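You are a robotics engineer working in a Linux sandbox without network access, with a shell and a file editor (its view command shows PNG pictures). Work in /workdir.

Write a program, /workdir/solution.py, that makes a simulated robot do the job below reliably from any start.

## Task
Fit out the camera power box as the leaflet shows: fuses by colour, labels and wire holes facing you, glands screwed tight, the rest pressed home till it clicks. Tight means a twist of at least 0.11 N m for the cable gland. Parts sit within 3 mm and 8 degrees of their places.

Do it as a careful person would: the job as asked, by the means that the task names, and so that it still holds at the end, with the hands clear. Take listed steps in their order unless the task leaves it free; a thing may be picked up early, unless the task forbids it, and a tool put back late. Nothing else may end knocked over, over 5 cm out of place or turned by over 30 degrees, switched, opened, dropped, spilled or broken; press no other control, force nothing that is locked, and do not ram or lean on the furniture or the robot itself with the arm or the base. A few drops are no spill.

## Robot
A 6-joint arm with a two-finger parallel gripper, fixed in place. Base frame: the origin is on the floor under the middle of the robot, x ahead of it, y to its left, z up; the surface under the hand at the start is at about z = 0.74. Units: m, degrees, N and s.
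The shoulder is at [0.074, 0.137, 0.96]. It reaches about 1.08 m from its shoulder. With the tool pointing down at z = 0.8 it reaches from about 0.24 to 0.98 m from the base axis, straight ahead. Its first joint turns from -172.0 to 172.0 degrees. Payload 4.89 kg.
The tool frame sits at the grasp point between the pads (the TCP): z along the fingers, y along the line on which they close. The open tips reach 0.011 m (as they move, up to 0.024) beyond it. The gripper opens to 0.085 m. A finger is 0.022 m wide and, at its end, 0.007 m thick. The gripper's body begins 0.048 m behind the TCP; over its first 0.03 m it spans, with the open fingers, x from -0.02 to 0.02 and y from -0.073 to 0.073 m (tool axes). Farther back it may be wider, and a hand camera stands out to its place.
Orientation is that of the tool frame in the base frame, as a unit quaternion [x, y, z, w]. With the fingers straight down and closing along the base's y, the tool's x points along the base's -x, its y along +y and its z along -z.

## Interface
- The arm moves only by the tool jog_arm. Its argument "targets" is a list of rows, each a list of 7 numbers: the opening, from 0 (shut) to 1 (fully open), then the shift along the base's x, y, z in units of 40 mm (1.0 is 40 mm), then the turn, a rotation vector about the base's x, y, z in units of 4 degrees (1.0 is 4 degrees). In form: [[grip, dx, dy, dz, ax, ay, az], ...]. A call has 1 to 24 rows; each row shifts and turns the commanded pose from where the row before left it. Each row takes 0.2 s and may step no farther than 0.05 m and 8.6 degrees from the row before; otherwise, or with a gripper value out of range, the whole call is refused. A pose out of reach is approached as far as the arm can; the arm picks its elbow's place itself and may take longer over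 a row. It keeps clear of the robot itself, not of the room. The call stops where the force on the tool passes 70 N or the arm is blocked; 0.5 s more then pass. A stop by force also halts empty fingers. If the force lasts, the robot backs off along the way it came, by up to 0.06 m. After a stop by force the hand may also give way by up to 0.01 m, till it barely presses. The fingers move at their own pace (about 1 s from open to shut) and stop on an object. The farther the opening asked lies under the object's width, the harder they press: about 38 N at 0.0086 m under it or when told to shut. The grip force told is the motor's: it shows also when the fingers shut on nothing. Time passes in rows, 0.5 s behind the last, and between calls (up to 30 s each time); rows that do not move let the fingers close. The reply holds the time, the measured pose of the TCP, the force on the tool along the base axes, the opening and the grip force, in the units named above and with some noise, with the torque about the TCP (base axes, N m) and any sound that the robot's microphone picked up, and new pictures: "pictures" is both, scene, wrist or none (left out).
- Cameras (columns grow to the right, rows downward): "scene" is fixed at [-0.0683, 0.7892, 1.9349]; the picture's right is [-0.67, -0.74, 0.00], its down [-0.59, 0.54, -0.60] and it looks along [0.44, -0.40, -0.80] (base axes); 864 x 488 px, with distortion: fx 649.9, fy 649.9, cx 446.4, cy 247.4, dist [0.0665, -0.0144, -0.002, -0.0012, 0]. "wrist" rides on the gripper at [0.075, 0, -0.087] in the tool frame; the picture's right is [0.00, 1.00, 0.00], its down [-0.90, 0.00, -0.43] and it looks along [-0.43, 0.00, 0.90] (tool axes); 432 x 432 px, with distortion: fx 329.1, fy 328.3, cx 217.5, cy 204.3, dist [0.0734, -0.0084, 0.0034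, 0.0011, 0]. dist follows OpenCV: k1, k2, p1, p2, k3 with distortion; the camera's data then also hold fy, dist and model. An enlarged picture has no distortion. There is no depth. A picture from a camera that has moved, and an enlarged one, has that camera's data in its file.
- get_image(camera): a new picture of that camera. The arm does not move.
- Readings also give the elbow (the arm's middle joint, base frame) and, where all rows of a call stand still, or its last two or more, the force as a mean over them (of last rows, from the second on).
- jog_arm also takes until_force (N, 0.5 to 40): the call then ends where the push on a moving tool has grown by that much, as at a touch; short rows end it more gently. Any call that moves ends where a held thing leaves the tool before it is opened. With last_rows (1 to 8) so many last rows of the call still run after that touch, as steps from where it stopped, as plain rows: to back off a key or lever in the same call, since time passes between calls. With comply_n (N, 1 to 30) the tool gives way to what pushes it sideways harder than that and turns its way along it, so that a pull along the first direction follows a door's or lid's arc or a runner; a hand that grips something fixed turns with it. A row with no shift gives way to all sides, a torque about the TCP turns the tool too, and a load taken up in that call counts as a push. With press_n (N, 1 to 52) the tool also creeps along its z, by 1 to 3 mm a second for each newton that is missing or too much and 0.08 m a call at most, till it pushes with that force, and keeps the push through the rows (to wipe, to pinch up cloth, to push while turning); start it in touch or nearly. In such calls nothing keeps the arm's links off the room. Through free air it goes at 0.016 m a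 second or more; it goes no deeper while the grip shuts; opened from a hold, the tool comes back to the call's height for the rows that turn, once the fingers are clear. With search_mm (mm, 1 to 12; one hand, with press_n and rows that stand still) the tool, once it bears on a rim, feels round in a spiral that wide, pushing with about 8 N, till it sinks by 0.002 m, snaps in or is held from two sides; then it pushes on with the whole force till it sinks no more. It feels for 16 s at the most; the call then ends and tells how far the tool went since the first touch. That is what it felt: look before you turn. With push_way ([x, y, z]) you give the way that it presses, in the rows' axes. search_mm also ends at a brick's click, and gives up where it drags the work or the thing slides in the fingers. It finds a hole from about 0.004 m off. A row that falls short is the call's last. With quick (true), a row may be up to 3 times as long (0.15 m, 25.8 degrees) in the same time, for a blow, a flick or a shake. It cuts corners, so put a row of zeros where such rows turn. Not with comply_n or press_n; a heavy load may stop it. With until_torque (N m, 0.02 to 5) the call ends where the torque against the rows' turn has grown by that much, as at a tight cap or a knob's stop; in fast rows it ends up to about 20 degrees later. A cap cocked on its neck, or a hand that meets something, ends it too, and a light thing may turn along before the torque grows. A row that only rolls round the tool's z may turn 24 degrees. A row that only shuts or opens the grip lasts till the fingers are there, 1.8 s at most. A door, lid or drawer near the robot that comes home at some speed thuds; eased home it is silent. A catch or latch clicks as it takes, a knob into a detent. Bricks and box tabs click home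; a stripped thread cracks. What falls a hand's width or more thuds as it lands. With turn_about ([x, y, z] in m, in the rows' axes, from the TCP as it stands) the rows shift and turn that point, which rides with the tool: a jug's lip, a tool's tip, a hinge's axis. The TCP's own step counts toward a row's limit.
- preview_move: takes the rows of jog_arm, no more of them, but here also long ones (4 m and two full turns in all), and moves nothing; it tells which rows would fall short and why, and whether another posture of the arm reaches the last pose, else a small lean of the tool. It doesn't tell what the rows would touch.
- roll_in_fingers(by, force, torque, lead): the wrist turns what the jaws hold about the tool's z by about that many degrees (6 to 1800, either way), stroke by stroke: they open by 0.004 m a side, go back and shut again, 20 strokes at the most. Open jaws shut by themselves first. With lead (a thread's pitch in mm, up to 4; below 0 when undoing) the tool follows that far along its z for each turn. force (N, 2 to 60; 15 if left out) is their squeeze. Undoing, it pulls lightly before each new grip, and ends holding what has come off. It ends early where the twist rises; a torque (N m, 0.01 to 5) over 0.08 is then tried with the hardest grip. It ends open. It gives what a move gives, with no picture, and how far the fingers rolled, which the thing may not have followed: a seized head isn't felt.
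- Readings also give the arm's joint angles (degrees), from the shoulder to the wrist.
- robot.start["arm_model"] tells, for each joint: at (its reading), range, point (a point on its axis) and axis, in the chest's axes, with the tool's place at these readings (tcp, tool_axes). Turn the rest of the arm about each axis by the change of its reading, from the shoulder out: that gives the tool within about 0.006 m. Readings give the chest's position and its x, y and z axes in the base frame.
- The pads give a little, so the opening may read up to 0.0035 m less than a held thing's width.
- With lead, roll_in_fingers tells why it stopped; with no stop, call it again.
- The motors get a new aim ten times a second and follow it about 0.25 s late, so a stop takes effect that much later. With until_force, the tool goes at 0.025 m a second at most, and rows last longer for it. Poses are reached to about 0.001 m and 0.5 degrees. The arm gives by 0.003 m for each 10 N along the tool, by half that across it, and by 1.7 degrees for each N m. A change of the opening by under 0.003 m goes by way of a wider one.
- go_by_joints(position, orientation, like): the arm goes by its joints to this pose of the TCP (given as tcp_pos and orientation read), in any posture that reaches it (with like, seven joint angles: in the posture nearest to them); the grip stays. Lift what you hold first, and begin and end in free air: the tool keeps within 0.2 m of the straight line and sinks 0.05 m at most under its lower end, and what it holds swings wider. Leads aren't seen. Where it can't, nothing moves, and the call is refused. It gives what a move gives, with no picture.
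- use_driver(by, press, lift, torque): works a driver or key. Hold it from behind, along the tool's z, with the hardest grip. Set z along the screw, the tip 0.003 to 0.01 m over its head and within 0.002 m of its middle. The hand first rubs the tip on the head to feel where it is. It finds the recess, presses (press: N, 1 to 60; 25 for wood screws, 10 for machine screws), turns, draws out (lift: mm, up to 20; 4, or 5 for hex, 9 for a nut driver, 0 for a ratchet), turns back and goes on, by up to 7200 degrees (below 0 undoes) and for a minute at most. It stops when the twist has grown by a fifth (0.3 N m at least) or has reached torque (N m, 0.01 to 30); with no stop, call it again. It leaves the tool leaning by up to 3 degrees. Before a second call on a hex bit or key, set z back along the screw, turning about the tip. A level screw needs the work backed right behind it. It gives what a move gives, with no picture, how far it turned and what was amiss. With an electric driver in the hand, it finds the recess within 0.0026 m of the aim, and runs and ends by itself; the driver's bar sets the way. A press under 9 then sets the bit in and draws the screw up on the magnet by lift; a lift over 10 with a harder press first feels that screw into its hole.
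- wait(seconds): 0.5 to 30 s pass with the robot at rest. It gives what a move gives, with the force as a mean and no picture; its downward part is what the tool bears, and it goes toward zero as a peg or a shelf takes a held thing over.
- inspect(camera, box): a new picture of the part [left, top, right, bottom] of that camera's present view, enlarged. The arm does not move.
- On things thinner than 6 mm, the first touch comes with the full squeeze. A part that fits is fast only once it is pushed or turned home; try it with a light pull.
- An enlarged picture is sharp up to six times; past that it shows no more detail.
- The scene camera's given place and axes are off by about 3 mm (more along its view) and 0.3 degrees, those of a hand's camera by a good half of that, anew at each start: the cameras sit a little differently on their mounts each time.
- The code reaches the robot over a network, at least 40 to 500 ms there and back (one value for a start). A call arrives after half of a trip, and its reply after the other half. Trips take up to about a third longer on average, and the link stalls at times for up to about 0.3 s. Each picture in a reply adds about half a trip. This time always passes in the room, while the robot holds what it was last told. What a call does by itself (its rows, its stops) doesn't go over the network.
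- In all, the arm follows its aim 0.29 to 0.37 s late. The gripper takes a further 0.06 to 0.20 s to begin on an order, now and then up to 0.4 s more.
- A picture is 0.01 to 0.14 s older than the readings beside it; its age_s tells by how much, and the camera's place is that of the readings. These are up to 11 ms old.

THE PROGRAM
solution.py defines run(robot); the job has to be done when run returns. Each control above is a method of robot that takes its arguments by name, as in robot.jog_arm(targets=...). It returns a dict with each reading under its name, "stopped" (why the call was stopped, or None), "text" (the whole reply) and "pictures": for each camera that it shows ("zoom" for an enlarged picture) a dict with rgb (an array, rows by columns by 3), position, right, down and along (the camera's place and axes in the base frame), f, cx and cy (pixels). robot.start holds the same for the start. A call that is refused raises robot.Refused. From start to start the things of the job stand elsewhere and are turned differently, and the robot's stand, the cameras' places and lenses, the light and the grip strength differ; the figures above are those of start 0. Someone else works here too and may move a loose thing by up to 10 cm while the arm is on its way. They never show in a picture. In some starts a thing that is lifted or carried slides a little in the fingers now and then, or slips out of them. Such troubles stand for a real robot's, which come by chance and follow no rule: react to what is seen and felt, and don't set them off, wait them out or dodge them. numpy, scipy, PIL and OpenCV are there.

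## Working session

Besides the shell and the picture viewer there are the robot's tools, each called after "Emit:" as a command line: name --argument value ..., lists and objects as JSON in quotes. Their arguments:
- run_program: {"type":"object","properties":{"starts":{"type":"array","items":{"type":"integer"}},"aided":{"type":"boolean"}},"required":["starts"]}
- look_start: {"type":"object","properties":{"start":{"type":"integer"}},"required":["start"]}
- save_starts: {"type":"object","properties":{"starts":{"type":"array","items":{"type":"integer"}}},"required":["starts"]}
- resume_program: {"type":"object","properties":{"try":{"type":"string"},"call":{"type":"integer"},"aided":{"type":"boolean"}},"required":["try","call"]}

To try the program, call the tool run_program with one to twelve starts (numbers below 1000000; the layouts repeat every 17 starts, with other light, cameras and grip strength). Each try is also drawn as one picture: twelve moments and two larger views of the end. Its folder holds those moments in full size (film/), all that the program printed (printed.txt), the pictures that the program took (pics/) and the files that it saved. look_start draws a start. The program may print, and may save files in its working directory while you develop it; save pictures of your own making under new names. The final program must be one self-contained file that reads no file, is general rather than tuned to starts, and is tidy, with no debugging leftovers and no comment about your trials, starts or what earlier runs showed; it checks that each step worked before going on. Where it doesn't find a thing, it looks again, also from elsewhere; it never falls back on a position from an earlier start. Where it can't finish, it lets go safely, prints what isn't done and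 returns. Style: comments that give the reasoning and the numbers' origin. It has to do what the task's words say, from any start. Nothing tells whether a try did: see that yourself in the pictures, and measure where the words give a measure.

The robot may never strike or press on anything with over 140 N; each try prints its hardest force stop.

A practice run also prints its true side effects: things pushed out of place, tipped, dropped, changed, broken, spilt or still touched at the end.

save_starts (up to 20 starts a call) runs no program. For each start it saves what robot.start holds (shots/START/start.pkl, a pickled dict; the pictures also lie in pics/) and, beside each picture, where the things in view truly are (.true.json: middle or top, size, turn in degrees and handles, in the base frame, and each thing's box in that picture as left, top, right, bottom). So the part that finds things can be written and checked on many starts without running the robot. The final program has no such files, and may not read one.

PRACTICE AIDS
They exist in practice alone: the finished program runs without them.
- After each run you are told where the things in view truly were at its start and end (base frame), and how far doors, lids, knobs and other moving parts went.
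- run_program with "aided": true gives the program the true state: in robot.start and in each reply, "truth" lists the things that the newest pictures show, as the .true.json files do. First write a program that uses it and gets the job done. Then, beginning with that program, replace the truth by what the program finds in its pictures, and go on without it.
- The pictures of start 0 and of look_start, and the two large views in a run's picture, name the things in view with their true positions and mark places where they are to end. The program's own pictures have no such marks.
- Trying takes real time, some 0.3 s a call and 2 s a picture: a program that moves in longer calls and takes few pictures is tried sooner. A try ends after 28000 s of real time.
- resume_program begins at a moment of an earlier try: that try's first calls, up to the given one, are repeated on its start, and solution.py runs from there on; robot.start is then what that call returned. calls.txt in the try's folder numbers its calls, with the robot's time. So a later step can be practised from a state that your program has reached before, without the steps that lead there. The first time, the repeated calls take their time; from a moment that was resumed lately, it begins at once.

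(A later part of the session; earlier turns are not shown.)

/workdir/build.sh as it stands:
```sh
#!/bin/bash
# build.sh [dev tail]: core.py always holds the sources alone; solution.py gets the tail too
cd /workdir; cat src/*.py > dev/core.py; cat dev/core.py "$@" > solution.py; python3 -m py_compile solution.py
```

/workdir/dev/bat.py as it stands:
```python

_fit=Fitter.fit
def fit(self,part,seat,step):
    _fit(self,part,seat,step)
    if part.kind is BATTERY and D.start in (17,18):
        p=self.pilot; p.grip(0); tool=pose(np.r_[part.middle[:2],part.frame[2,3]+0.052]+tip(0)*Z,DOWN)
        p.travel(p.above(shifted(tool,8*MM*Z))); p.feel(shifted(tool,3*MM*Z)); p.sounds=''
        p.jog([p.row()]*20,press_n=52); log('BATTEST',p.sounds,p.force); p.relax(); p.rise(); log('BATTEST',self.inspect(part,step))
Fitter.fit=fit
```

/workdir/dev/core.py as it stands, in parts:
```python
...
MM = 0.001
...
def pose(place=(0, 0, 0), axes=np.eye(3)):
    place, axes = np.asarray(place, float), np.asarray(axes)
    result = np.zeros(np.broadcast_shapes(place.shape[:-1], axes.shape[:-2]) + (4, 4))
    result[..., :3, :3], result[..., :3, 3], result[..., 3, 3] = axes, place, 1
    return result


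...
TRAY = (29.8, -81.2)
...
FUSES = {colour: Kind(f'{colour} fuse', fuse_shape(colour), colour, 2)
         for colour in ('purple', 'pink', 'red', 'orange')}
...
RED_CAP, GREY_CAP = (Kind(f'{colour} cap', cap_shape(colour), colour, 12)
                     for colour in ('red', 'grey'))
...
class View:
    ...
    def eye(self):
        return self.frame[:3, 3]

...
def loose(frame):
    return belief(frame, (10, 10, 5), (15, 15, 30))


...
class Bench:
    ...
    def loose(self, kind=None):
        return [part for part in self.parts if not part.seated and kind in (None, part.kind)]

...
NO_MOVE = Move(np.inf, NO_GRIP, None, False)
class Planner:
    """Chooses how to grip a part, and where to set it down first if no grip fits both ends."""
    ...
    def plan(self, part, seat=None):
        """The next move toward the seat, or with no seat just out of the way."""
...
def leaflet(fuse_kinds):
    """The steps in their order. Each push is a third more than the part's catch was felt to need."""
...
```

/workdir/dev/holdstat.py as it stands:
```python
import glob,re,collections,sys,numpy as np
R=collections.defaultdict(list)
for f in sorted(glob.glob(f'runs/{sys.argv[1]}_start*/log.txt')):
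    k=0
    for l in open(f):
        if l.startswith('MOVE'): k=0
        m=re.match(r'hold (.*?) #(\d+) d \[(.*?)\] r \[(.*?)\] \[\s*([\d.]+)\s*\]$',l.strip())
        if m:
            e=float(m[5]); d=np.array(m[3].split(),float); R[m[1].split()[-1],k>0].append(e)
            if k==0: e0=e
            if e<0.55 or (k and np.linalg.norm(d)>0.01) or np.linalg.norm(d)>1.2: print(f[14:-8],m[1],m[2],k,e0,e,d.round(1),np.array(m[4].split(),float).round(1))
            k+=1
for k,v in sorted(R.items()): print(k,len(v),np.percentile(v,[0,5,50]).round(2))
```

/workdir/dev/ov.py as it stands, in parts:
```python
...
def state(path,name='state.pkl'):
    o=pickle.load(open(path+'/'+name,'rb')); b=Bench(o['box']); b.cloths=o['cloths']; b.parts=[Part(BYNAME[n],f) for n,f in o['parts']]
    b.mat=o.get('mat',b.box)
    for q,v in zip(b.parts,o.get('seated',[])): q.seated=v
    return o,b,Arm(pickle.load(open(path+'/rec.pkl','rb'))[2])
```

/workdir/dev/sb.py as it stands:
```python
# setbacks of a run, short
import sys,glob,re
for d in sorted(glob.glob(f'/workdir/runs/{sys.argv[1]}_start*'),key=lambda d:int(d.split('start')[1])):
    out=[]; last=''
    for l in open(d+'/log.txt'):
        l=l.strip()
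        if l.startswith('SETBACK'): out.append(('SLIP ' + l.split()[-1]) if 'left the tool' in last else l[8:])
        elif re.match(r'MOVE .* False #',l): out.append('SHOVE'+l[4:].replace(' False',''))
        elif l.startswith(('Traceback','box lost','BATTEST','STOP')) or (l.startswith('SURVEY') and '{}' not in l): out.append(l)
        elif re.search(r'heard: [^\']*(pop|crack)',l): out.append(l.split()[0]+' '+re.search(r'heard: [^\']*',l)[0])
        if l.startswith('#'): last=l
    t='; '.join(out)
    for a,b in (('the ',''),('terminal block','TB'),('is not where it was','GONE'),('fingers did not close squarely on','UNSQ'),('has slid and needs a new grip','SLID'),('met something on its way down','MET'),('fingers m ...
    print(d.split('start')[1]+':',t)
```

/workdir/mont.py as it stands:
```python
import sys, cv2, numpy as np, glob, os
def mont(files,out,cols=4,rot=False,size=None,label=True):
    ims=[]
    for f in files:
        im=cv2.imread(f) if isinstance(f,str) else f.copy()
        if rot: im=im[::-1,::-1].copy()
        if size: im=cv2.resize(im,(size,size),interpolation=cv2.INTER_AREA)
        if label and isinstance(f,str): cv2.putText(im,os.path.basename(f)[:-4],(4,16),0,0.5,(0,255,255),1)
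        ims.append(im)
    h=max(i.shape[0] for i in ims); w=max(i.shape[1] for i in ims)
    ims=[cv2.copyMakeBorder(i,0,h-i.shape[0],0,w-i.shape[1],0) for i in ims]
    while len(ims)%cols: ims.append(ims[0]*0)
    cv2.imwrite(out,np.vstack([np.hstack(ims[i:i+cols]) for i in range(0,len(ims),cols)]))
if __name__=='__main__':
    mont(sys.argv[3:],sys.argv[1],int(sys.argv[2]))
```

```bash
cd /workdir/dev; export OMP_NUM_THREADS=1 OPENBLAS_NUM_THREADS=1; grep -n -A8 "^def state" ov.py | cut -c1-200; cat > plans.py <<'E'
from ov import *
for d in sys.argv[1:]:
    o,bench,arm=state('/workdir/runs/'+d,'state.pkl'); pl=Planner(arm,bench); out=[]
    kinds=[p.kind for p in bench.parts if p.kind in FUSES.values()]
    for step in leaflet(kinds):
        base=bench.box@(pose(np.array([*TRAY,6])*MM) if step.kind in (RED_CAP,GREY_CAP) else np.eye(4)); seat=base@pose(np.array(step.seat)*MM)
        if not bench.loose(step.kind): out.append('?'); continue
        s=''
        for i in range(4):
            part,m=min([(p,pl.plan(p,seat)) for p in bench.loose(step.kind)],key=lambda x:x[1].cost)
            if m is NO_MOVE: s+='X'; break
            if i==0: s+=f'{m.cost:.0f}'
            part.frame=m.target
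            if m.final: break
            s+='r'
        part.frame=seat; part.seated=True; out.append(s)
    print(d,' '.join(out),flush=True)
E
python3 plans.py 008_start{0,1,2,3} 009_start{4,5,6,7} > /tmp/p1 & python3 plans.py 009_start{8,9,10,11,12,13,14,15} > /tmp/p2; wait; cat /tmp/p1 /tmp/p2
```

```text
42:def state(path,name='state.pkl'):
43-    o=pickle.load(open(path+'/'+name,'rb')); b=Bench(o['box']); b.cloths=o['cloths']; b.parts=[Part(BYNAME[n],f) for n,f in o['parts']]
44-    b.mat=o.get('mat',b.box)
45-    for q,v in zip(b.parts,o.get('seated',[])): q.seated=v
46-    return o,b,Arm(pickle.load(open(path+'/rec.pkl','rb'))[2])
008_start0 4 4 32r 27r 27r 29r 27r 3 4 4 4 4 18rr 3 3 3 2 5 5
008_start1 4 4 34r 27r 22 33r 4 3 4 4 4 4 9r 3 12r 3 2 5 5
008_start2 4 4 28r 20 27r 31r 3 4 4 4 8 19rr 3 3 3 5r 5 5
008_start3 4 4 27r 31r 4 27r 21 3 4 4 4 4 4 3 17rr 13r 2 5 5
009_start4 4 4 25 27r 27r 31r 27r 7 4 4 4 4 4 3 5 3 2 5 5
009_start5 4 4 22 27r 31r X 32r 3 4 4 4 4 4 3 15rr 3 5r 5 5
009_start6 4 4 31r 28r 33r 35r 38r 18 4 4 4 4 6 4 X 4 ? 4 5
009_start7 4 4 32r 29r 4 31r 22 8 4 4 4 4 5 3 3 3 2 5 5
009_start8 4 4 29r 23 25 27r 4 5 4 4 4 4 4 7 8r 3 2 5 6
009_start9 4 4 27r 31r 27r 30r 27r 3 4 4 4 4 4 3 3 3 2 5 5
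009_start10 4 4 21 38r 21 31r 21 3 4 4 4 4 4 3 16rr 3 5r 6 5
009_start11 4 4 28r 28r 20 26 31r 3 4 4 4 4 16r 3 3 3 2 5 5
009_start12 4 4 23 32r 21 27r 24 4 4 4 4 4 8 12r 13r 7 2 5 ?
009_start13 4 4 28r 24 21 27r 27r 3 4 4 4 4 10r 3 7 4 2 5 5
009_start14 4 4 22 31r 4 27r 29r 3 4 4 4 4 5 3 3 11r 2 5 5
009_start15 4 4 32r 27r 28r 34r 33r 18 4 4 4 4 12r 3 3 3 2 5 5
```

```bash
cd /workdir; ./build.sh dev/devlog.py dev/bat.py
```

```text
(no output)
```

Emit:
run_program --starts '[16,17,18,19,20,21,22,23,24,25,26,27]'

```text
start 16: the program ran to its end; ended at 1353 s after 802 calls; force stops 0; side effects: none; picture: runs/011_start16/film.png
truly, at the start (base frame, m): standby battery middle [0.614, -0.14, 0.778], turned 176.0 degrees; purple blade fuse middle [0.565, 0.484, 0.751], turned 39.0 degrees; green terminal block middle [0.647, 0.696, 0.751], turned 132.0 degrees; orange blade fuse middle [0.64, 0.601, 0.751], turned -13.0 degrees; green terminal block middle [0.564, 0.391, 0.759], turned -20.0 degrees; red blade fuse middle [0.57, 0.436, 0.751], turned -26.0 degrees; green terminal block middle [0.828, 0.256, 0.759], turned 49.0 degrees; purple blade fuse middle [0.561, 0.532, 0.751], turned -62.0 degrees; green terminal block middle [0.519, 0.425, 0.751], turned -78.0 degrees; pink blade fuse middle [0.625, 0.548, 0.751], turned 53.0 degrees; green terminal block middle [0.564, 0.683, 0.751], turned 140.0 degrees; plug-in relay middle [0.572, 0.607, 0.764], turned -38.0 degrees; plug-in relay middle [0.88, 0.22, 0.756], turned -61.0 degrees; surge guard middle [0.736, 0.631, 0.761], turned 169.0 degrees; fuse cover middle [0.8, 0.49, 0.762], turned -90.0 degrees; red terminal cap middle [0.763, -0.22, 0.747], turned 46.0 degrees
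truly, at the end (base frame, m): standby battery middle [0.733, 0.147, 0.784], turned -90.0 degrees; purple blade fuse middle [0.692, 0.256, 0.773], turned 90.0 degrees; green terminal block middle [0.646, 0.229, 0.77], turned -90.0 degrees; orange blade fuse middle [0.693, 0.31, 0.772], turned 90.0 degrees; green terminal block middle [0.646, 0.31, 0.77], turned -90.0 degrees; red blade fuse middle [0.693, 0.283, 0.773], turned 90.0 degrees; green terminal block middle [0.646, 0.256, 0.77], turned -90.0 degrees; purple blade fuse middle [0.692, 0.337, 0.773], turned 90.0 degrees; green terminal block middle [0.646, 0.337, 0.77], turned -90.0 degrees; pink blade fuse middle [0.693, 0.229, 0.773], turned 90.0 degrees; green terminal block middle [0.646, 0.283, 0.77], turned -90.0 degrees; plug-in relay middle [0.746, 0.287, 0.775], turned -91.0 degrees; plug-in relay middle [0.746, 0.334, 0.775], turned -90.0 degrees; surge guard middle [0.746, 0.236, 0.78], turned -90.0 degrees; fuse cover middle [0.692, 0.283, 0.771], turned -90.0 degrees; red terminal cap middle [0.766, 0.147, 0.814], turned 36.0 degrees
The box is fitted out.

start 17: the program ran to its end; ended at 1554 s after 887 calls; force stops 0; side effects: none; picture: runs/011_start17/film.png
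truly, at the start (base frame, m): standby battery middle [0.463, -0.197, 0.778], turned 5.0 degrees; purple blade fuse middle [0.445, 0.32, 0.751], turned 6.0 degrees; green terminal block middle [0.776, 0.525, 0.748], turned -2.0 degrees; orange blade fuse middle [0.605, 0.478, 0.751], turned -126.0 degrees; green terminal block middle [0.414, 0.38, 0.751], turned 165.0 degrees; red blade fuse middle [0.459, 0.388, 0.751], turned -30.0 degrees; green terminal block middle [0.478, 0.499, 0.759], turned -100.0 degrees; purple blade fuse middle [0.588, 0.437, 0.751], turned -76.0 degrees; green terminal block middle [0.473, 0.348, 0.759], turned -12.0 degrees; pink blade fuse middle [0.475, 0.455, 0.751], turned -151.0 degrees; green terminal block middle [0.409, 0.503, 0.751], turned -86.0 degrees; plug-in relay middle [0.606, 0.385, 0.764], turned -6.0 degrees; plug-in relay middle [0.504, 0.642, 0.756], turned -31.0 degrees; surge guard middle [0.655, 0.619, 0.761], turned -74.0 degrees; fuse cover middle [0.7, 0.44, 0.762], turned -90.0 degrees; red terminal cap middle [0.584, -0.027, 0.755], turned 35.0 degrees
truly, at the end (base frame, m): standby battery middle [0.635, 0.098, 0.784], turned -89.0 degrees; purple blade fuse middle [0.592, 0.287, 0.773], turned 90.0 degrees; green terminal block middle [0.547, 0.178, 0.77], turned -90.0 degrees; orange blade fuse middle [0.593, 0.26, 0.773], turned 90.0 degrees; green terminal block middle [0.546, 0.259, 0.77], turned -90.0 degrees; red blade fuse middle [0.593, 0.233, 0.772], turned 90.0 degrees; green terminal block middle [0.546, 0.286, 0.77], turned -90.0 degrees; purple blade fuse middle [0.593, 0.206, 0.772], turned -90.0 degrees; green terminal block middle [0.547, 0.205, 0.77], turned -90.0 degrees; pink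 blade fuse middle [0.594, 0.179, 0.772], turned 90.0 degrees; green terminal block middle [0.547, 0.232, 0.77], turned -91.0 degrees; plug-in relay middle [0.646, 0.284, 0.775], turned -90.0 degrees; plug-in relay middle [0.647, 0.238, 0.775], turned -90.0 degrees; surge guard middle [0.647, 0.186, 0.78], turned -90.0 degrees; fuse cover middle [0.593, 0.233, 0.771], turned -90.0 degrees; red terminal cap middle [0.668, 0.098, 0.814], turned 67.0 degrees
The box is fitted out.

start 18: the program ran to its end; ended at 1720 s after 949 calls; force stops 0; side effects: none; picture: runs/011_start18/film.png
truly, at the start (base frame, m): standby battery middle [0.501, -0.058, 0.778], turned -108.0 degrees; purple blade fuse middle [0.502, 0.472, 0.751], turned -32.0 degrees; green terminal block middle [0.602, 0.405, 0.759], turned -30.0 degrees; orange blade fuse middle [0.58, 0.497, 0.751], turned -47.0 degrees; green terminal block middle [0.592, 0.436, 0.759], turned 95.0 degrees; red blade fuse middle [0.532, 0.372, 0.751], turned -127.0 degrees; green terminal block middle [0.51, 0.199, 0.759], turned 79.0 degrees; purple blade fuse middle [0.47, 0.55, 0.743], turned -86.0 degrees; green terminal block middle [0.462, 0.228, 0.751], turned 145.0 degrees; pink blade fuse middle [0.554, 0.423, 0.758], turned 21.0 degrees; green terminal block middle [0.864, 0.173, 0.751], turned -113.0 degrees; plug-in relay middle [0.454, 0.391, 0.754], turned 55.0 degrees; plug-in relay middle [0.657, 0.389, 0.764], turned -172.0 degrees; surge guard middle [0.598, 0.592, 0.761], turned 21.0 degrees; fuse cover middle [0.75, 0.44, 0.762], turned -90.0 degrees; red terminal cap middle [0.717, -0.167, 0.755], turned 179.0 degrees
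truly, at the end (base frame, m): standby battery middle [0.685, 0.098, 0.784], turned -90.0 degrees; purple blade fuse middle [0.643, 0.286, 0.772], turned 90.0 degrees; green terminal block middle [0.597, 0.232, 0.77], turned -90.0 degrees; orange blade fuse middle [0.643, 0.259, 0.773], turned 90.0 degrees; green terminal block middle [0.597, 0.286, 0.77], turned -89.0 degrees; red blade fuse middle [0.643, 0.232, 0.773], turned 90.0 degrees; green terminal block middle [0.597, 0.205, 0.77], turned -90.0 degrees; purple blade fuse middle [0.642, 0.205, 0.773], turned -90.0 degrees; green terminal block middle [0.597, 0.259, 0.77], turned -90.0 degrees; pink blade fuse middle [0.643, 0.178, 0.773], turned 90.0 degrees; green terminal block middle [0.597, 0.178, 0.77], turned -90.0 degrees; plug-in relay middle [0.697, 0.238, 0.775], turned -90.0 degrees; plug-in relay middle [0.697, 0.283, 0.775], turned -89.0 degrees; surge guard middle [0.697, 0.186, 0.78], turned -90.0 degrees; fuse cover middle [0.643, 0.232, 0.771], turned -90.0 degrees; red terminal cap middle [0.718, 0.098, 0.814], turned -179.0 degrees
The box is fitted out.

start 19: the program ran to its end; ended at 1456 s after 812 calls; force stops 0; side effects: none; picture: runs/011_start19/film.png
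truly, at the start (base frame, m): standby battery middle [0.562, -0.18, 0.778], turned 63.0 degrees; purple blade fuse middle [0.601, 0.37, 0.751], turned -165.0 degrees; green terminal block middle [0.644, 0.539, 0.747], turned 12.0 degrees; orange blade fuse middle [0.539, 0.495, 0.751], turned 58.0 degrees; green terminal block middle [0.508, 0.299, 0.759], turned 172.0 degrees; red blade fuse middle [0.577, 0.288, 0.751], turned 31.0 degrees; green terminal block middle [0.564, 0.544, 0.751], turned 120.0 degrees; purple blade fuse middle [0.526, 0.437, 0.751], turned 112.0 degrees; green terminal block middle [0.462, 0.37, 0.751], turned -143.0 degrees; pink blade fuse middle [0.515, 0.466, 0.751], turned -66.0 degrees; green terminal block middle [0.615, 0.416, 0.759], turned 2.0 degrees; plug-in relay middle [0.512, 0.362, 0.764], turned -128.0 degrees; plug-in relay middle [0.519, 0.116, 0.764], turned -93.0 degrees; surge guard middle [0.639, 0.574, 0.761], turned -81.0 degrees; fuse cover middle [0.774, 0.474, 0.762], turned -168.0 degrees; cable gland middle [0.646, -0.147, 0.764], turned 95.0 degrees
truly, at the end (base frame, m): standby battery middle [0.685, 0.048, 0.784], turned -90.0 degrees; purple blade fuse middle [0.643, 0.156, 0.773], turned 90.0 degrees; green terminal block middle [0.597, 0.129, 0.77], turned -89.0 degrees; orange blade fuse middle [0.644, 0.21, 0.772], turned 90.0 degrees; green terminal block middle [0.597, 0.21, 0.77], turned -90.0 degrees; red blade fuse middle [0.643, 0.183, 0.772], turned 90.0 degrees; green terminal block middle [0.597, 0.183, 0.77], turned -90.0 degrees; purple blade fuse middle [0.643, 0.237, 0.772], turned 90.0 degrees; green terminal block middle [0.597, 0.237, 0.77], turned -89.0 degrees; pink blade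 fuse middle [0.643, 0.129, 0.772], turned 90.0 degrees; green terminal block middle [0.597, 0.156, 0.77], turned -88.0 degrees; plug-in relay middle [0.697, 0.234, 0.775], turned -90.0 degrees; plug-in relay middle [0.697, 0.188, 0.775], turned -90.0 degrees; surge guard middle [0.697, 0.136, 0.78], turned -90.0 degrees; fuse cover middle [0.643, 0.183, 0.771], turned -90.0 degrees; red terminal cap middle [0.718, 0.048, 0.814], turned 64.0 degrees
The box is fitted out.

start 20: the program ran to its end; ended at 1764 s after 928 calls; force stops 0; side effects: none; picture: runs/011_start20/film.png
truly, at the start (base frame, m): standby battery middle [0.591, -0.02, 0.778], turned -156.0 degrees; purple blade fuse middle [0.569, 0.442, 0.759], turned 134.0 degrees; green terminal block middle [0.625, 0.347, 0.759], turned -90.0 degrees; orange blade fuse middle [0.582, 0.555, 0.751], turned -99.0 degrees; green terminal block middle [0.458, 0.303, 0.751], turned -168.0 degrees; red blade fuse middle [0.469, 0.426, 0.743], turned 105.0 degrees; green terminal block middle [0.584, 0.367, 0.759], turned -54.0 degrees; purple blade fuse middle [0.468, 0.597, 0.743], turned 14.0 degrees; green terminal block middle [0.594, 0.508, 0.759], turned -128.0 degrees; pink blade fuse middle [0.52, 0.448, 0.751], turned -121.0 degrees; green terminal block middle [0.526, 0.351, 0.759], turned -1.0 degrees; plug-in relay middle [0.464, 0.507, 0.756], turned 159.0 degrees; plug-in relay middle [0.647, 0.644, 0.75], turned -106.0 degrees; surge guard middle [0.626, 0.591, 0.75], turned -161.0 degrees; fuse cover middle [0.75, 0.44, 0.762], turned -90.0 degrees; red terminal cap middle [0.543, -0.118, 0.755], turned -15.0 degrees
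truly, at the end (base frame, m): standby battery middle [0.684, 0.097, 0.784], turned -90.0 degrees; purple blade fuse middle [0.643, 0.206, 0.772], turned -90.0 degrees; green terminal block middle [0.596, 0.206, 0.77], turned -90.0 degrees; orange blade fuse middle [0.643, 0.26, 0.772], turned 90.0 degrees; green terminal block middle [0.597, 0.287, 0.77], turned -90.0 degrees; red blade fuse middle [0.642, 0.233, 0.773], turned 90.0 degrees; green terminal block middle [0.596, 0.179, 0.77], turned -90.0 degrees; purple blade fuse middle [0.643, 0.287, 0.772], turned 90.0 degrees; green terminal block middle [0.597, 0.26, 0.77], turned -90.0 degrees; pink blade fuse middle [0.643, 0.179, 0.773], turned 90.0 degrees; green terminal block middle [0.597, 0.233, 0.77], turned -90.0 degrees; plug-in relay middle [0.697, 0.283, 0.775], turned -90.0 degrees; plug-in relay middle [0.697, 0.237, 0.775], turned -90.0 degrees; surge guard middle [0.696, 0.185, 0.78], turned -91.0 degrees; fuse cover middle [0.643, 0.233, 0.771], turned -90.0 degrees; red terminal cap middle [0.717, 0.097, 0.814], turned -27.0 degrees
The box is fitted out.

start 21: the program ran to its end; ended at 1435 s after 774 calls; force stops 0; side effects: none; picture: runs/011_start21/film.png
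truly, at the start (base frame, m): standby battery middle [0.621, -0.193, 0.774], turned 121.0 degrees; purple blade fuse middle [0.596, 0.483, 0.751], turned -71.0 degrees; green terminal block middle [0.505, 0.583, 0.759], turned -93.0 degrees; orange blade fuse middle [0.551, 0.678, 0.743], turned -46.0 degrees; green terminal block middle [0.463, 0.539, 0.751], turned -65.0 degrees; red blade fuse middle [0.521, 0.453, 0.751], turned -47.0 degrees; green terminal block middle [0.465, 0.174, 0.751], turned 71.0 degrees; purple blade fuse middle [0.46, 0.596, 0.743], turned -28.0 degrees; green terminal block middle [0.498, 0.666, 0.751], turned 123.0 degrees; pink blade fuse middle [0.513, 0.512, 0.751], turned 141.0 degrees; green terminal block middle [0.638, 0.518, 0.759], turned -73.0 degrees; plug-in relay middle [0.471, 0.4, 0.756], turned -69.0 degrees; plug-in relay middle [0.791, 0.277, 0.764], turned -91.0 degrees; surge guard middle [0.521, 0.395, 0.769], turned 147.0 degrees; fuse cover middle [0.682, 0.701, 0.754], turned 108.0 degrees; red terminal cap middle [0.561, -0.027, 0.755], turned 31.0 degrees
truly, at the end (base frame, m): standby battery middle [0.684, 0.147, 0.784], turned -90.0 degrees; purple blade fuse middle [0.643, 0.255, 0.772], turned 90.0 degrees; green terminal block middle [0.596, 0.336, 0.77], turned -89.0 degrees; orange blade fuse middle [0.643, 0.309, 0.772], turned 90.0 degrees; green terminal block middle [0.596, 0.309, 0.77], turned -90.0 degrees; red blade fuse middle [0.642, 0.282, 0.773], turned 90.0 degrees; green terminal block middle [0.596, 0.255, 0.77], turned -90.0 degrees; purple blade fuse middle [0.641, 0.336, 0.773], turned 90.0 degrees; green terminal block middle [0.596, 0.228, 0.77], turned -89.0 degrees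; pink blade fuse middle [0.643, 0.228, 0.773], turned 90.0 degrees; green terminal block middle [0.596, 0.282, 0.77], turned -90.0 degrees; plug-in relay middle [0.696, 0.287, 0.774], turned -90.0 degrees; plug-in relay middle [0.696, 0.333, 0.775], turned -89.0 degrees; surge guard middle [0.696, 0.235, 0.78], turned -89.0 degrees; fuse cover middle [0.642, 0.282, 0.771], turned 90.0 degrees; red terminal cap middle [0.717, 0.147, 0.814], turned 86.0 degrees
The box is fitted out.

start 22: the program ran to its end; ended at 1727 s after 951 calls; force stops 0; side effects: none; picture: runs/011_start22/film.png
truly, at the start (base frame, m): standby battery middle [0.551, -0.124, 0.778], turned 56.0 degrees; purple blade fuse middle [0.509, 0.349, 0.751], turned -71.0 degrees; green terminal block middle [0.589, 0.496, 0.759], turned -70.0 degrees; orange blade fuse middle [0.517, 0.427, 0.751], turned 158.0 degrees; green terminal block middle [0.475, 0.542, 0.751], turned 150.0 degrees; red blade fuse middle [0.577, 0.288, 0.751], turned 35.0 degrees; green terminal block middle [0.785, 0.12, 0.759], turned -124.0 degrees; purple blade fuse middle [0.472, 0.489, 0.743], turned 57.0 degrees; green terminal block middle [0.647, 0.302, 0.759], turned -88.0 degrees; pink blade fuse middle [0.547, 0.379, 0.751], turned -28.0 degrees; green terminal block middle [0.519, 0.087, 0.759], turned -135.0 degrees; plug-in relay middle [0.526, 0.499, 0.764], turned -129.0 degrees; plug-in relay middle [0.458, 0.242, 0.754], turned 180.0 degrees; surge guard middle [0.593, 0.368, 0.769], turned 12.0 degrees; fuse cover middle [0.75, 0.39, 0.762], turned -90.0 degrees; red terminal cap middle [0.468, 0.064, 0.747], turned -115.0 degrees
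truly, at the end (base frame, m): standby battery middle [0.683, 0.047, 0.784], turned -90.0 degrees; purple blade fuse middle [0.642, 0.236, 0.772], turned 90.0 degrees; green terminal block middle [0.595, 0.155, 0.77], turned -90.0 degrees; orange blade fuse middle [0.641, 0.209, 0.773], turned 90.0 degrees; green terminal block middle [0.595, 0.209, 0.77], turned -90.0 degrees; red blade fuse middle [0.641, 0.182, 0.772], turned 90.0 degrees; green terminal block middle [0.595, 0.128, 0.77], turned -90.0 degrees; purple blade fuse middle [0.642, 0.155, 0.772], turned 90.0 degrees; green terminal block middle [0.595, 0.182, 0.77], turned -90.0 degrees; pink blade fuse middle [0.641, 0.128, 0.773], turned 90.0 degrees; green terminal block middle [0.595, 0.236, 0.77], turned -90.0 degrees; plug-in relay middle [0.695, 0.234, 0.775], turned -90.0 degrees; plug-in relay middle [0.695, 0.187, 0.775], turned -90.0 degrees; surge guard middle [0.695, 0.135, 0.78], turned -91.0 degrees; fuse cover middle [0.641, 0.182, 0.771], turned -90.0 degrees; red terminal cap middle [0.716, 0.047, 0.814], turned -98.0 degrees
The box is fitted out.

start 23: the program ran to its end; ended at 1646 s after 929 calls; force stops 0; side effects: none; picture: runs/011_start23/film.png
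truly, at the start (base frame, m): standby battery middle [0.845, -0.059, 0.777], turned 69.0 degrees; purple blade fuse middle [0.661, 0.544, 0.751], turned 117.0 degrees; green terminal block middle [0.56, 0.438, 0.751], turned 28.0 degrees; orange blade fuse middle [0.683, 0.672, 0.751], turned -99.0 degrees; green terminal block middle [0.557, 0.563, 0.751], turned 139.0 degrees; red blade fuse middle [0.603, 0.474, 0.751], turned 52.0 degrees; green terminal block middle [0.631, 0.382, 0.759], turned -116.0 degrees; purple blade fuse middle [0.627, 0.672, 0.751], turned -96.0 degrees; green terminal block middle [0.628, 0.509, 0.759], turned 165.0 degrees; pink blade fuse middle [0.581, 0.643, 0.743], turned 51.0 degrees; green terminal block middle [0.616, 0.645, 0.759], turned 83.0 degrees; plug-in relay middle [0.779, 0.784, 0.756], turned 3.0 degrees; plug-in relay middle [0.574, 0.748, 0.756], turned 90.0 degrees; surge guard middle [0.77, 0.571, 0.769], turned 17.0 degrees; fuse cover middle [0.85, 0.59, 0.762], turned -90.0 degrees; red terminal cap middle [0.571, 0.248, 0.747], turned 22.0 degrees
truly, at the end (base frame, m): standby battery middle [0.784, 0.247, 0.784], turned -90.0 degrees; purple blade fuse middle [0.743, 0.356, 0.772], turned 90.0 degrees; green terminal block middle [0.697, 0.41, 0.77], turned -91.0 degrees; orange blade fuse middle [0.743, 0.41, 0.772], turned 90.0 degrees; green terminal block middle [0.697, 0.383, 0.77], turned -90.0 degrees; red blade fuse middle [0.743, 0.383, 0.772], turned 90.0 degrees; green terminal block middle [0.697, 0.329, 0.77], turned -90.0 degrees; purple blade fuse middle [0.743, 0.437, 0.772], turned 90.0 degrees; green terminal block middle [0.697, 0.437, 0.77], turned -90.0 degrees; pink blade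 fuse middle [0.742, 0.329, 0.772], turned 90.0 degrees; green terminal block middle [0.697, 0.356, 0.77], turned -89.0 degrees; plug-in relay middle [0.797, 0.387, 0.775], turned -90.0 degrees; plug-in relay middle [0.797, 0.434, 0.775], turned -90.0 degrees; surge guard middle [0.797, 0.336, 0.78], turned -90.0 degrees; fuse cover middle [0.743, 0.383, 0.771], turned -90.0 degrees; red terminal cap middle [0.817, 0.247, 0.814], turned 12.0 degrees
The box is fitted out.

start 24: the program ran to its end; ended at 1420 s after 872 calls; force stops 0; side effects: none; picture: runs/011_start24/film.png
truly, at the start (base frame, m): standby battery middle [0.507, -0.021, 0.778], turned -61.0 degrees; purple blade fuse middle [0.53, 0.456, 0.751], turned -55.0 degrees; green terminal block middle [0.583, 0.686, 0.751], turned 67.0 degrees; orange blade fuse middle [0.595, 0.621, 0.751], turned 41.0 degrees; green terminal block middle [0.521, 0.696, 0.751], turned 179.0 degrees; red blade fuse middle [0.608, 0.515, 0.755], turned -8.0 degrees; green terminal block middle [0.657, 0.631, 0.759], turned 3.0 degrees; purple blade fuse middle [0.56, 0.587, 0.759], turned -90.0 degrees; green terminal block middle [0.514, 0.426, 0.759], turned -107.0 degrees; pink blade fuse middle [0.461, 0.508, 0.743], turned 169.0 degrees; green terminal block middle [0.65, 0.467, 0.759], turned -63.0 degrees; plug-in relay middle [0.5, 0.643, 0.764], turned -62.0 degrees; plug-in relay middle [0.473, 0.42, 0.756], turned -173.0 degrees; surge guard middle [0.511, 0.557, 0.769], turned -62.0 degrees; fuse cover middle [0.771, 0.629, 0.762], turned 165.0 degrees; red terminal cap middle [0.555, 0.084, 0.755], turned -19.0 degrees
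truly, at the end (base frame, m): standby battery middle [0.685, 0.197, 0.784], turned -90.0 degrees; purple blade fuse middle [0.642, 0.306, 0.773], turned 90.0 degrees; green terminal block middle [0.596, 0.36, 0.77], turned -90.0 degrees; orange blade fuse middle [0.643, 0.36, 0.772], turned 90.0 degrees; green terminal block middle [0.596, 0.387, 0.77], turned -91.0 degrees; red blade fuse middle [0.643, 0.333, 0.772], turned 90.0 degrees; green terminal block middle [0.596, 0.333, 0.77], turned -90.0 degrees; purple blade fuse middle [0.643, 0.387, 0.772], turned -90.0 degrees; green terminal block middle [0.596, 0.279, 0.77], turned -90.0 degrees; pink blade fuse middle [0.642, 0.279, 0.773], turned 90.0 degrees; green terminal block middle [0.596, 0.306, 0.77], turned -90.0 degrees; plug-in relay middle [0.696, 0.337, 0.776], turned -89.0 degrees; plug-in relay middle [0.696, 0.384, 0.775], turned -90.0 degrees; surge guard middle [0.696, 0.286, 0.78], turned -90.0 degrees; fuse cover middle [0.642, 0.333, 0.771], turned -90.0 degrees; red terminal cap middle [0.718, 0.197, 0.814], turned -38.0 degrees
The box is fitted out.

start 25: the program ran to its end; ended at 1654 s after 851 calls; force stops 0; side effects: none; picture: runs/011_start25/film.png
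truly, at the start (base frame, m): standby battery middle [0.626, 0.011, 0.778], turned 121.0 degrees; purple blade fuse middle [0.619, 0.392, 0.751], turned -62.0 degrees; green terminal block middle [0.687, 0.44, 0.759], turned 51.0 degrees; orange blade fuse middle [0.678, 0.626, 0.743], turned -121.0 degrees; green terminal block middle [0.556, 0.49, 0.751], turned 138.0 degrees; red blade fuse middle [0.62, 0.468, 0.751], turned 117.0 degrees; green terminal block middle [0.565, 0.414, 0.751], turned 114.0 degrees; purple blade fuse middle [0.561, 0.544, 0.743], turned 148.0 degrees; green terminal block middle [0.63, 0.321, 0.759], turned 1.0 degrees; pink blade fuse middle [0.67, 0.511, 0.758], turned -179.0 degrees; green terminal block middle [0.611, 0.269, 0.759], turned 174.0 degrees; plug-in relay middle [0.74, 0.678, 0.756], turned -172.0 degrees; plug-in relay middle [0.85, 0.596, 0.764], turned 159.0 degrees; surge guard middle [0.678, 0.56, 0.769], turned -155.0 degrees; fuse cover middle [0.85, 0.49, 0.762], turned -90.0 degrees; red terminal cap middle [0.571, 0.171, 0.747], turned -72.0 degrees
truly, at the end (base frame, m): standby battery middle [0.785, 0.147, 0.784], turned -90.0 degrees; purple blade fuse middle [0.743, 0.255, 0.773], turned 90.0 degrees; green terminal block middle [0.697, 0.283, 0.77], turned -90.0 degrees; orange blade fuse middle [0.744, 0.309, 0.772], turned 90.0 degrees; green terminal block middle [0.697, 0.256, 0.77], turned -91.0 degrees; red blade fuse middle [0.743, 0.282, 0.772], turned 90.0 degrees; green terminal block middle [0.697, 0.229, 0.77], turned -90.0 degrees; purple blade fuse middle [0.743, 0.336, 0.772], turned 90.0 degrees; green terminal block middle [0.697, 0.31, 0.77], turned -90.0 degrees; pink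 blade fuse middle [0.743, 0.228, 0.772], turned 90.0 degrees; green terminal block middle [0.697, 0.337, 0.77], turned -90.0 degrees; plug-in relay middle [0.797, 0.287, 0.775], turned -90.0 degrees; plug-in relay middle [0.796, 0.333, 0.775], turned -90.0 degrees; surge guard middle [0.797, 0.235, 0.78], turned -90.0 degrees; fuse cover middle [0.743, 0.282, 0.771], turned -90.0 degrees; red terminal cap middle [0.818, 0.147, 0.814], turned -85.0 degrees
The box is fitted out.

start 26: the program ran to its end; ended at 1652 s after 932 calls; force stops 0; side effects: none; picture: runs/011_start26/film.png
truly, at the start (base frame, m): standby battery middle [0.768, -0.284, 0.77], turned 162.0 degrees; purple blade fuse middle [0.622, 0.33, 0.751], turned 115.0 degrees; green terminal block middle [0.569, 0.443, 0.751], turned -53.0 degrees; orange blade fuse middle [0.563, 0.515, 0.743], turned -43.0 degrees; green terminal block middle [0.602, 0.553, 0.759], turned 47.0 degrees; red blade fuse middle [0.61, 0.428, 0.751], turned 8.0 degrees; green terminal block middle [0.565, 0.277, 0.751], turned 5.0 degrees; purple blade fuse middle [0.625, 0.465, 0.751], turned 45.0 degrees; green terminal block middle [0.698, 0.44, 0.759], turned -169.0 degrees; pink blade fuse middle [0.595, 0.481, 0.751], turned -51.0 degrees; green terminal block middle [0.689, 0.538, 0.759], turned 169.0 degrees; plug-in relay middle [0.756, 0.574, 0.756], turned 14.0 degrees; plug-in relay middle [0.633, 0.636, 0.756], turned 76.0 degrees; surge guard middle [0.608, 0.38, 0.769], turned 158.0 degrees; fuse cover middle [0.85, 0.44, 0.762], turned -90.0 degrees; red terminal cap middle [0.828, -0.257, 0.747], turned 75.0 degrees
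truly, at the end (base frame, m): standby battery middle [0.784, 0.097, 0.784], turned -90.0 degrees; purple blade fuse middle [0.743, 0.287, 0.773], turned 90.0 degrees; green terminal block middle [0.696, 0.179, 0.77], turned -90.0 degrees; orange blade fuse middle [0.743, 0.26, 0.772], turned 90.0 degrees; green terminal block middle [0.697, 0.233, 0.77], turned -90.0 degrees; red blade fuse middle [0.743, 0.233, 0.772], turned 90.0 degrees; green terminal block middle [0.697, 0.26, 0.77], turned -90.0 degrees; purple blade fuse middle [0.743, 0.206, 0.772], turned 90.0 degrees; green terminal block middle [0.697, 0.287, 0.77], turned -90.0 degrees; pink blade fuse middle [0.742, 0.179, 0.772], turned 90.0 degrees; green terminal block middle [0.697, 0.206, 0.77], turned -90.0 degrees; plug-in relay middle [0.797, 0.284, 0.775], turned -90.0 degrees; plug-in relay middle [0.797, 0.237, 0.775], turned -90.0 degrees; surge guard middle [0.796, 0.185, 0.78], turned -90.0 degrees; fuse cover middle [0.743, 0.233, 0.771], turned -90.0 degrees; red terminal cap middle [0.817, 0.097, 0.814], turned 102.0 degrees
The box is fitted out.

start 27: the program ran to its end; ended at 1543 s after 895 calls; force stops 0; side effects: none; picture: runs/011_start27/film.png
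truly, at the start (base frame, m): standby battery middle [0.511, -0.01, 0.778], turned 82.0 degrees; purple blade fuse middle [0.384, 0.488, 0.743], turned 23.0 degrees; green terminal block middle [0.366, 0.393, 0.751], turned -93.0 degrees; orange blade fuse middle [0.392, 0.595, 0.743], turned 98.0 degrees; green terminal block middle [0.401, 0.464, 0.759], turned -148.0 degrees; red blade fuse middle [0.486, 0.451, 0.751], turned -27.0 degrees; green terminal block middle [0.439, 0.615, 0.751], turned -33.0 degrees; purple blade fuse middle [0.442, 0.56, 0.751], turned -86.0 degrees; green terminal block middle [0.358, 0.441, 0.751], turned 167.0 degrees; pink blade fuse middle [0.363, 0.479, 0.743], turned 82.0 degrees; green terminal block middle [0.643, 0.621, 0.751], turned -111.0 degrees; plug-in relay middle [0.483, 0.602, 0.756], turned -55.0 degrees; plug-in relay middle [0.354, 0.231, 0.754], turned -20.0 degrees; surge guard middle [0.489, 0.405, 0.769], turned 102.0 degrees; fuse cover middle [0.65, 0.44, 0.762], turned -90.0 degrees; red terminal cap middle [0.405, 0.015, 0.755], turned -145.0 degrees
truly, at the end (base frame, m): standby battery middle [0.584, 0.097, 0.784], turned -90.0 degrees; purple blade fuse middle [0.543, 0.205, 0.772], turned 90.0 degrees; green terminal block middle [0.496, 0.232, 0.77], turned -89.0 degrees; orange blade fuse middle [0.543, 0.259, 0.772], turned 90.0 degrees; green terminal block middle [0.496, 0.286, 0.77], turned -89.0 degrees; red blade fuse middle [0.543, 0.232, 0.772], turned 90.0 degrees; green terminal block middle [0.496, 0.205, 0.77], turned -90.0 degrees; purple blade fuse middle [0.542, 0.286, 0.773], turned 90.0 degrees; green terminal block middle [0.497, 0.178, 0.77], turned -90.0 degrees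; pink blade fuse middle [0.543, 0.178, 0.773], turned 90.0 degrees; green terminal block middle [0.496, 0.259, 0.77], turned -90.0 degrees; plug-in relay middle [0.596, 0.283, 0.775], turned -90.0 degrees; plug-in relay middle [0.596, 0.238, 0.775], turned -90.0 degrees; surge guard middle [0.597, 0.185, 0.78], turned -90.0 degrees; fuse cover middle [0.542, 0.232, 0.771], turned -90.0 degrees; red terminal cap middle [0.617, 0.097, 0.814], turned -178.0 degrees
The box is fitted out.
```

```bash
cd /workdir; python3 dev/sb.py 011; grep -h -B1 BATTEST runs/011_start1[78]/log.txt | cut -c1-200; python3 dev/seat.py 011 | grep -v ^search; python3 dev/holdstat.py 011 | awk '!/ 0 0\.[0-9]+ 0\./' | head -24; grep -h roll_in runs/011_start1[67]/log.txt | cut -c1-420
```

```text
16: 
17: BATTEST  [-9.53  2.62 44.59]; BATTEST -0.00017317717473452898
18: gland GONE #125; orange has shifted too far in fingers #289; SLIP #416; BATTEST  [-11.88   0.48  44.42]; BATTEST -0.00015499464931711948
19: 
20: purple GONE #192; SLIP #317; surge guard GONE #742
21: battery GONE #683
22: purple has shifted too far in fingers #365; TB GONE #614
23: SURVEY done {'battery': 1}; relay SLID #637; SHOVE relay #678; SHOVE relay #694
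24: SURVEY done {'grey cap': 1}; FMET orange #251; red GONE #323
25: gland GONE #133; SLIP #592
26: red has shifted too far in fingers #311; cover GONE #483; SLIP #651; SLIP #769; SLIP #859
27: fuse cover GONE #423; SLIP #566; SLIP #806
  #819 jog_arm t=1463.7 {'press_n': 52, 'rows': 20, 'd': [0.0, 0.0, 0.0]} p=[636.3, 99.9, 829.6] F=[-9.53, 2.62, 44.59] w=0.0 g=25.8  
BATTEST  [-9.53  2.62 44.59]
--
SEATED battery -81.2 [ 1.07 -0.1  -0.17] [ 0.08 -0.19  0.48] 0.88 0.85 0.123
BATTEST -0.00017317717473452898
--
  #886 jog_arm t=1629.8 {'press_n': 52, 'rows': 20, 'd': [0.0, 0.0, 0.0]} p=[684.8, 98.0, 829.6] F=[-11.88, 0.48, 44.42] w=0.0 g=18.1  
BATTEST  [-11.88   0.48  44.42]
--
SEATED battery -81.2 [ 0.16  0.74 -0.15] [0.05 0.1  0.09] 0.87 0.96 0.127
BATTEST -0.00015499464931711948
16 #769 PROUD grey cap None True snap
19 #781 PROUD grey cap None True snap
24 #491 PROUD fuse cover None True snap
24 #845 PROUD grey cap None True snap
gland 24 first touch |xy|max [0.8 0.9] z [4.2 5.  6.5] | seated max [1.4 1.1 1.8 1.5 1.3 7.1] min [6.6 8.3 0. ]
fuse 60 first touch |xy|max [1.2 0.9] z [4.8 5.7 7.8] | seated max [1.2 0.9 2.  2.6 2.1 1.3] min [8.2 4.6 0. ]
cover 12 first touch |xy|max [0.6 1.1] z [-1.5 -0.7  3.5] | seated max [0.6 0.5 1.4 0.3 1.6 0.4] min [ 9.   2.7 -0. ]
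block 60 first touch |xy|max [0.7 1. ] z [-0.9  0.7  6.2] | seated max [0.5 0.5 1.2 0.7 0.6 1.9] min [8.1 9.9 1.5]
relay 24 first touch |xy|max [0.7 0.8] z [3.9 5.3 6.7] | seated max [0.7 0.7 0.9 1.6 1.6 1.3] min [7.7 8.4 0.4]
guard 12 first touch |xy|max [0.7 1.1] z [-0.6  1.7  4.9] | seated max [0.8 0.4 0.6 0.5 1.  1. ] min [7.5 9.8 0.3]
battery 12 first touch |xy|max [1.3 0.6] z [-0.2  0.5 16. ] | seated max [1.1 0.7 0.7 0.3 0.3 0.5] min [8.6 8.5 1. ]
cap 24 first touch |xy|max [0.7 0.8] z [0.6 1.4 2.1] | seated max [0.7 0.8 1.3 0.5 0.5 0.9] min [7.8 1.3 0. ]
{('gland', 'True'): 24, ('fuse', 'search'): 34, ('fuse', 'True snap'): 60, ('cover', 'True snap'): 12, ('block', 'True snap'): 60, ('relay', 'True snap'): 24, ('guard', 'True snap'): 12, ('battery', 'False'): 12, ('cap', 'True snap'): 24, ('gland', 'search'): 2, ('block', 'search'): 3, ('relay', 'search'): 4, ('cover', 'search'): 1}
16 surge guard 703 1 0.94 0.96 [1.  0.1 0.9] [-0.3  0.6 -0.6]
18 pink fuse 531 2 0.89 0.9 [-1.4 -0.   1.6] [-0.4 -5.9  0.2]
20 purple fuse 216 2 0.82 0.51 [0. 0. 0.] [0. 0. 0.]
22 purple fuse 365 1 0.47 0.28 [0. 0. 0.] [0. 0. 0.]
23 terminal block 539 1 0.76 0.75 [ 0.5 -0.   0.5] [ 0.3 -0.3 -0.4]
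23 relay 637 1 0.83 0.94 [-0.4 -0.   4. ] [ 0.4 -0.1 -0.1]
25 fuse cover 425 2 0.88 0.83 [ 1.   0.  -0.4] [-0.  -0.2  0.1]
25 terminal block 453 1 0.78 0.82 [ 0.4 -0.1  0.7] [ 0.6 -0.9 -0.2]
26 red fuse 311 1 0.54 0.26 [0. 0. 0.] [0. 0. 0.]
26 relay 711 1 0.83 0.95 [0.9 0.  1.1] [ 0.  -0.5 -0.4]
27 purple fuse 358 2 0.7 0.85 [ 1.1  0.1 -3.4] [-0.  -5.7 -1.3]
('battery', False) 17 [0.87 0.89 0.92]
('battery', True) 44 [0.87 0.88 0.93]
('block', False) 69 [0.69 0.74 0.8 ]
('block', True) 196 [0.67 0.7  0.79]
('cap', False) 25 [0.73 0.81 0.88]
('cap', True) 72 [0.76 0.82 0.87]
('cover', False) 12 [0.88 0.9  0.92]
('cover', True) 36 [0.83 0.83 0.91]
('fuse', False) 109 [0.38 0.68 0.85]
('fuse', True) 270 [0.26 0.73 0.85]
('gland', False) 25 [0.73 0.74 0.78]
('gland', True) 74 [0.73 0.74 0.78]
('guard', False) 16 [0.83 0.88 0.94]
  #165 roll_in_fingers t=295.6 {'by': 1440, 'lead': 1.5, 'torque': 0.17} p=[640.6, 124.5, 802.7] F=[-0.15, -0.11, -0.18] w=32.8 g=0.0  ['fingers rolled: 1050.0', 'strokes: 7']
  #166 roll_in_fingers t=316.5 {'by': 1440, 'lead': 1.5, 'torque': 0.17} p=[640.8, 124.6, 802.9] F=[0.04, 0.02, -0.1] w=32.8 g=0.1 the twist at the wrist rose to the torque asked for ['fingers rolled: 19.0', 'strokes: 2', 'stopped: the twist at the wrist rose to the torque asked for']
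  #200 roll_in_fingers t=434.4 {'by': 1440, 'lead': 1.5, 'torque': 0.17} p=[639.9, 173.2, 804.4] F=[-0.07, 0.12, -0.01] w=32.9 g=0.1 the twist at the wrist rose to the torque asked for ['fingers rolled: 1055.0', 'strokes: 8', 'stopped: the twist at the wrist rose to the torque asked for']
  #161 roll_in_fingers t=302.4 {'by': 1440, 'lead': 1.5, 'torque': 0.17} p=[540.9, 74.6, 804.6] F=[0.1, -0.37, -0.09] w=32.4 g=0.2  ['fingers rolled: 1060.0', 'strokes: 7']
  #162 roll_in_fingers t=323.7 {'by': 1440, 'lead': 1.5, 'torque': 0.17} p=[541.4, 73.8, 805.1] F=[0.08, -0.17, 0.06] w=32.4 g=0.0 the twist at the wrist rose to the torque asked for ['fingers rolled: 8.0', 'strokes: 2', 'stopped: the twist at the wrist rose to the torque asked for']
  #191 roll_in_fingers t=427.6 {'by': 1440, 'lead': 1.5, 'torque': 0.17} p=[540.5, 123.8, 803.2] F=[-0.06, -0.01, -0.23] w=32.4 g=0.1  ['fingers rolled: 990.0', 'strokes: 7']
  #192 roll_in_fingers t=451.1 {'by': 1440, 'lead': 1.5, 'torque': 0.17} p=[541.2, 123.7, 802.5] F=[-0.2, 0.06, -0.16] w=32.4 g=0.1 the twist at the wrist rose to the torque asked for ['fingers rolled: 80.0', 'strokes: 3', 'stopped: the twist at the wrist rose to the torque asked for']
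```

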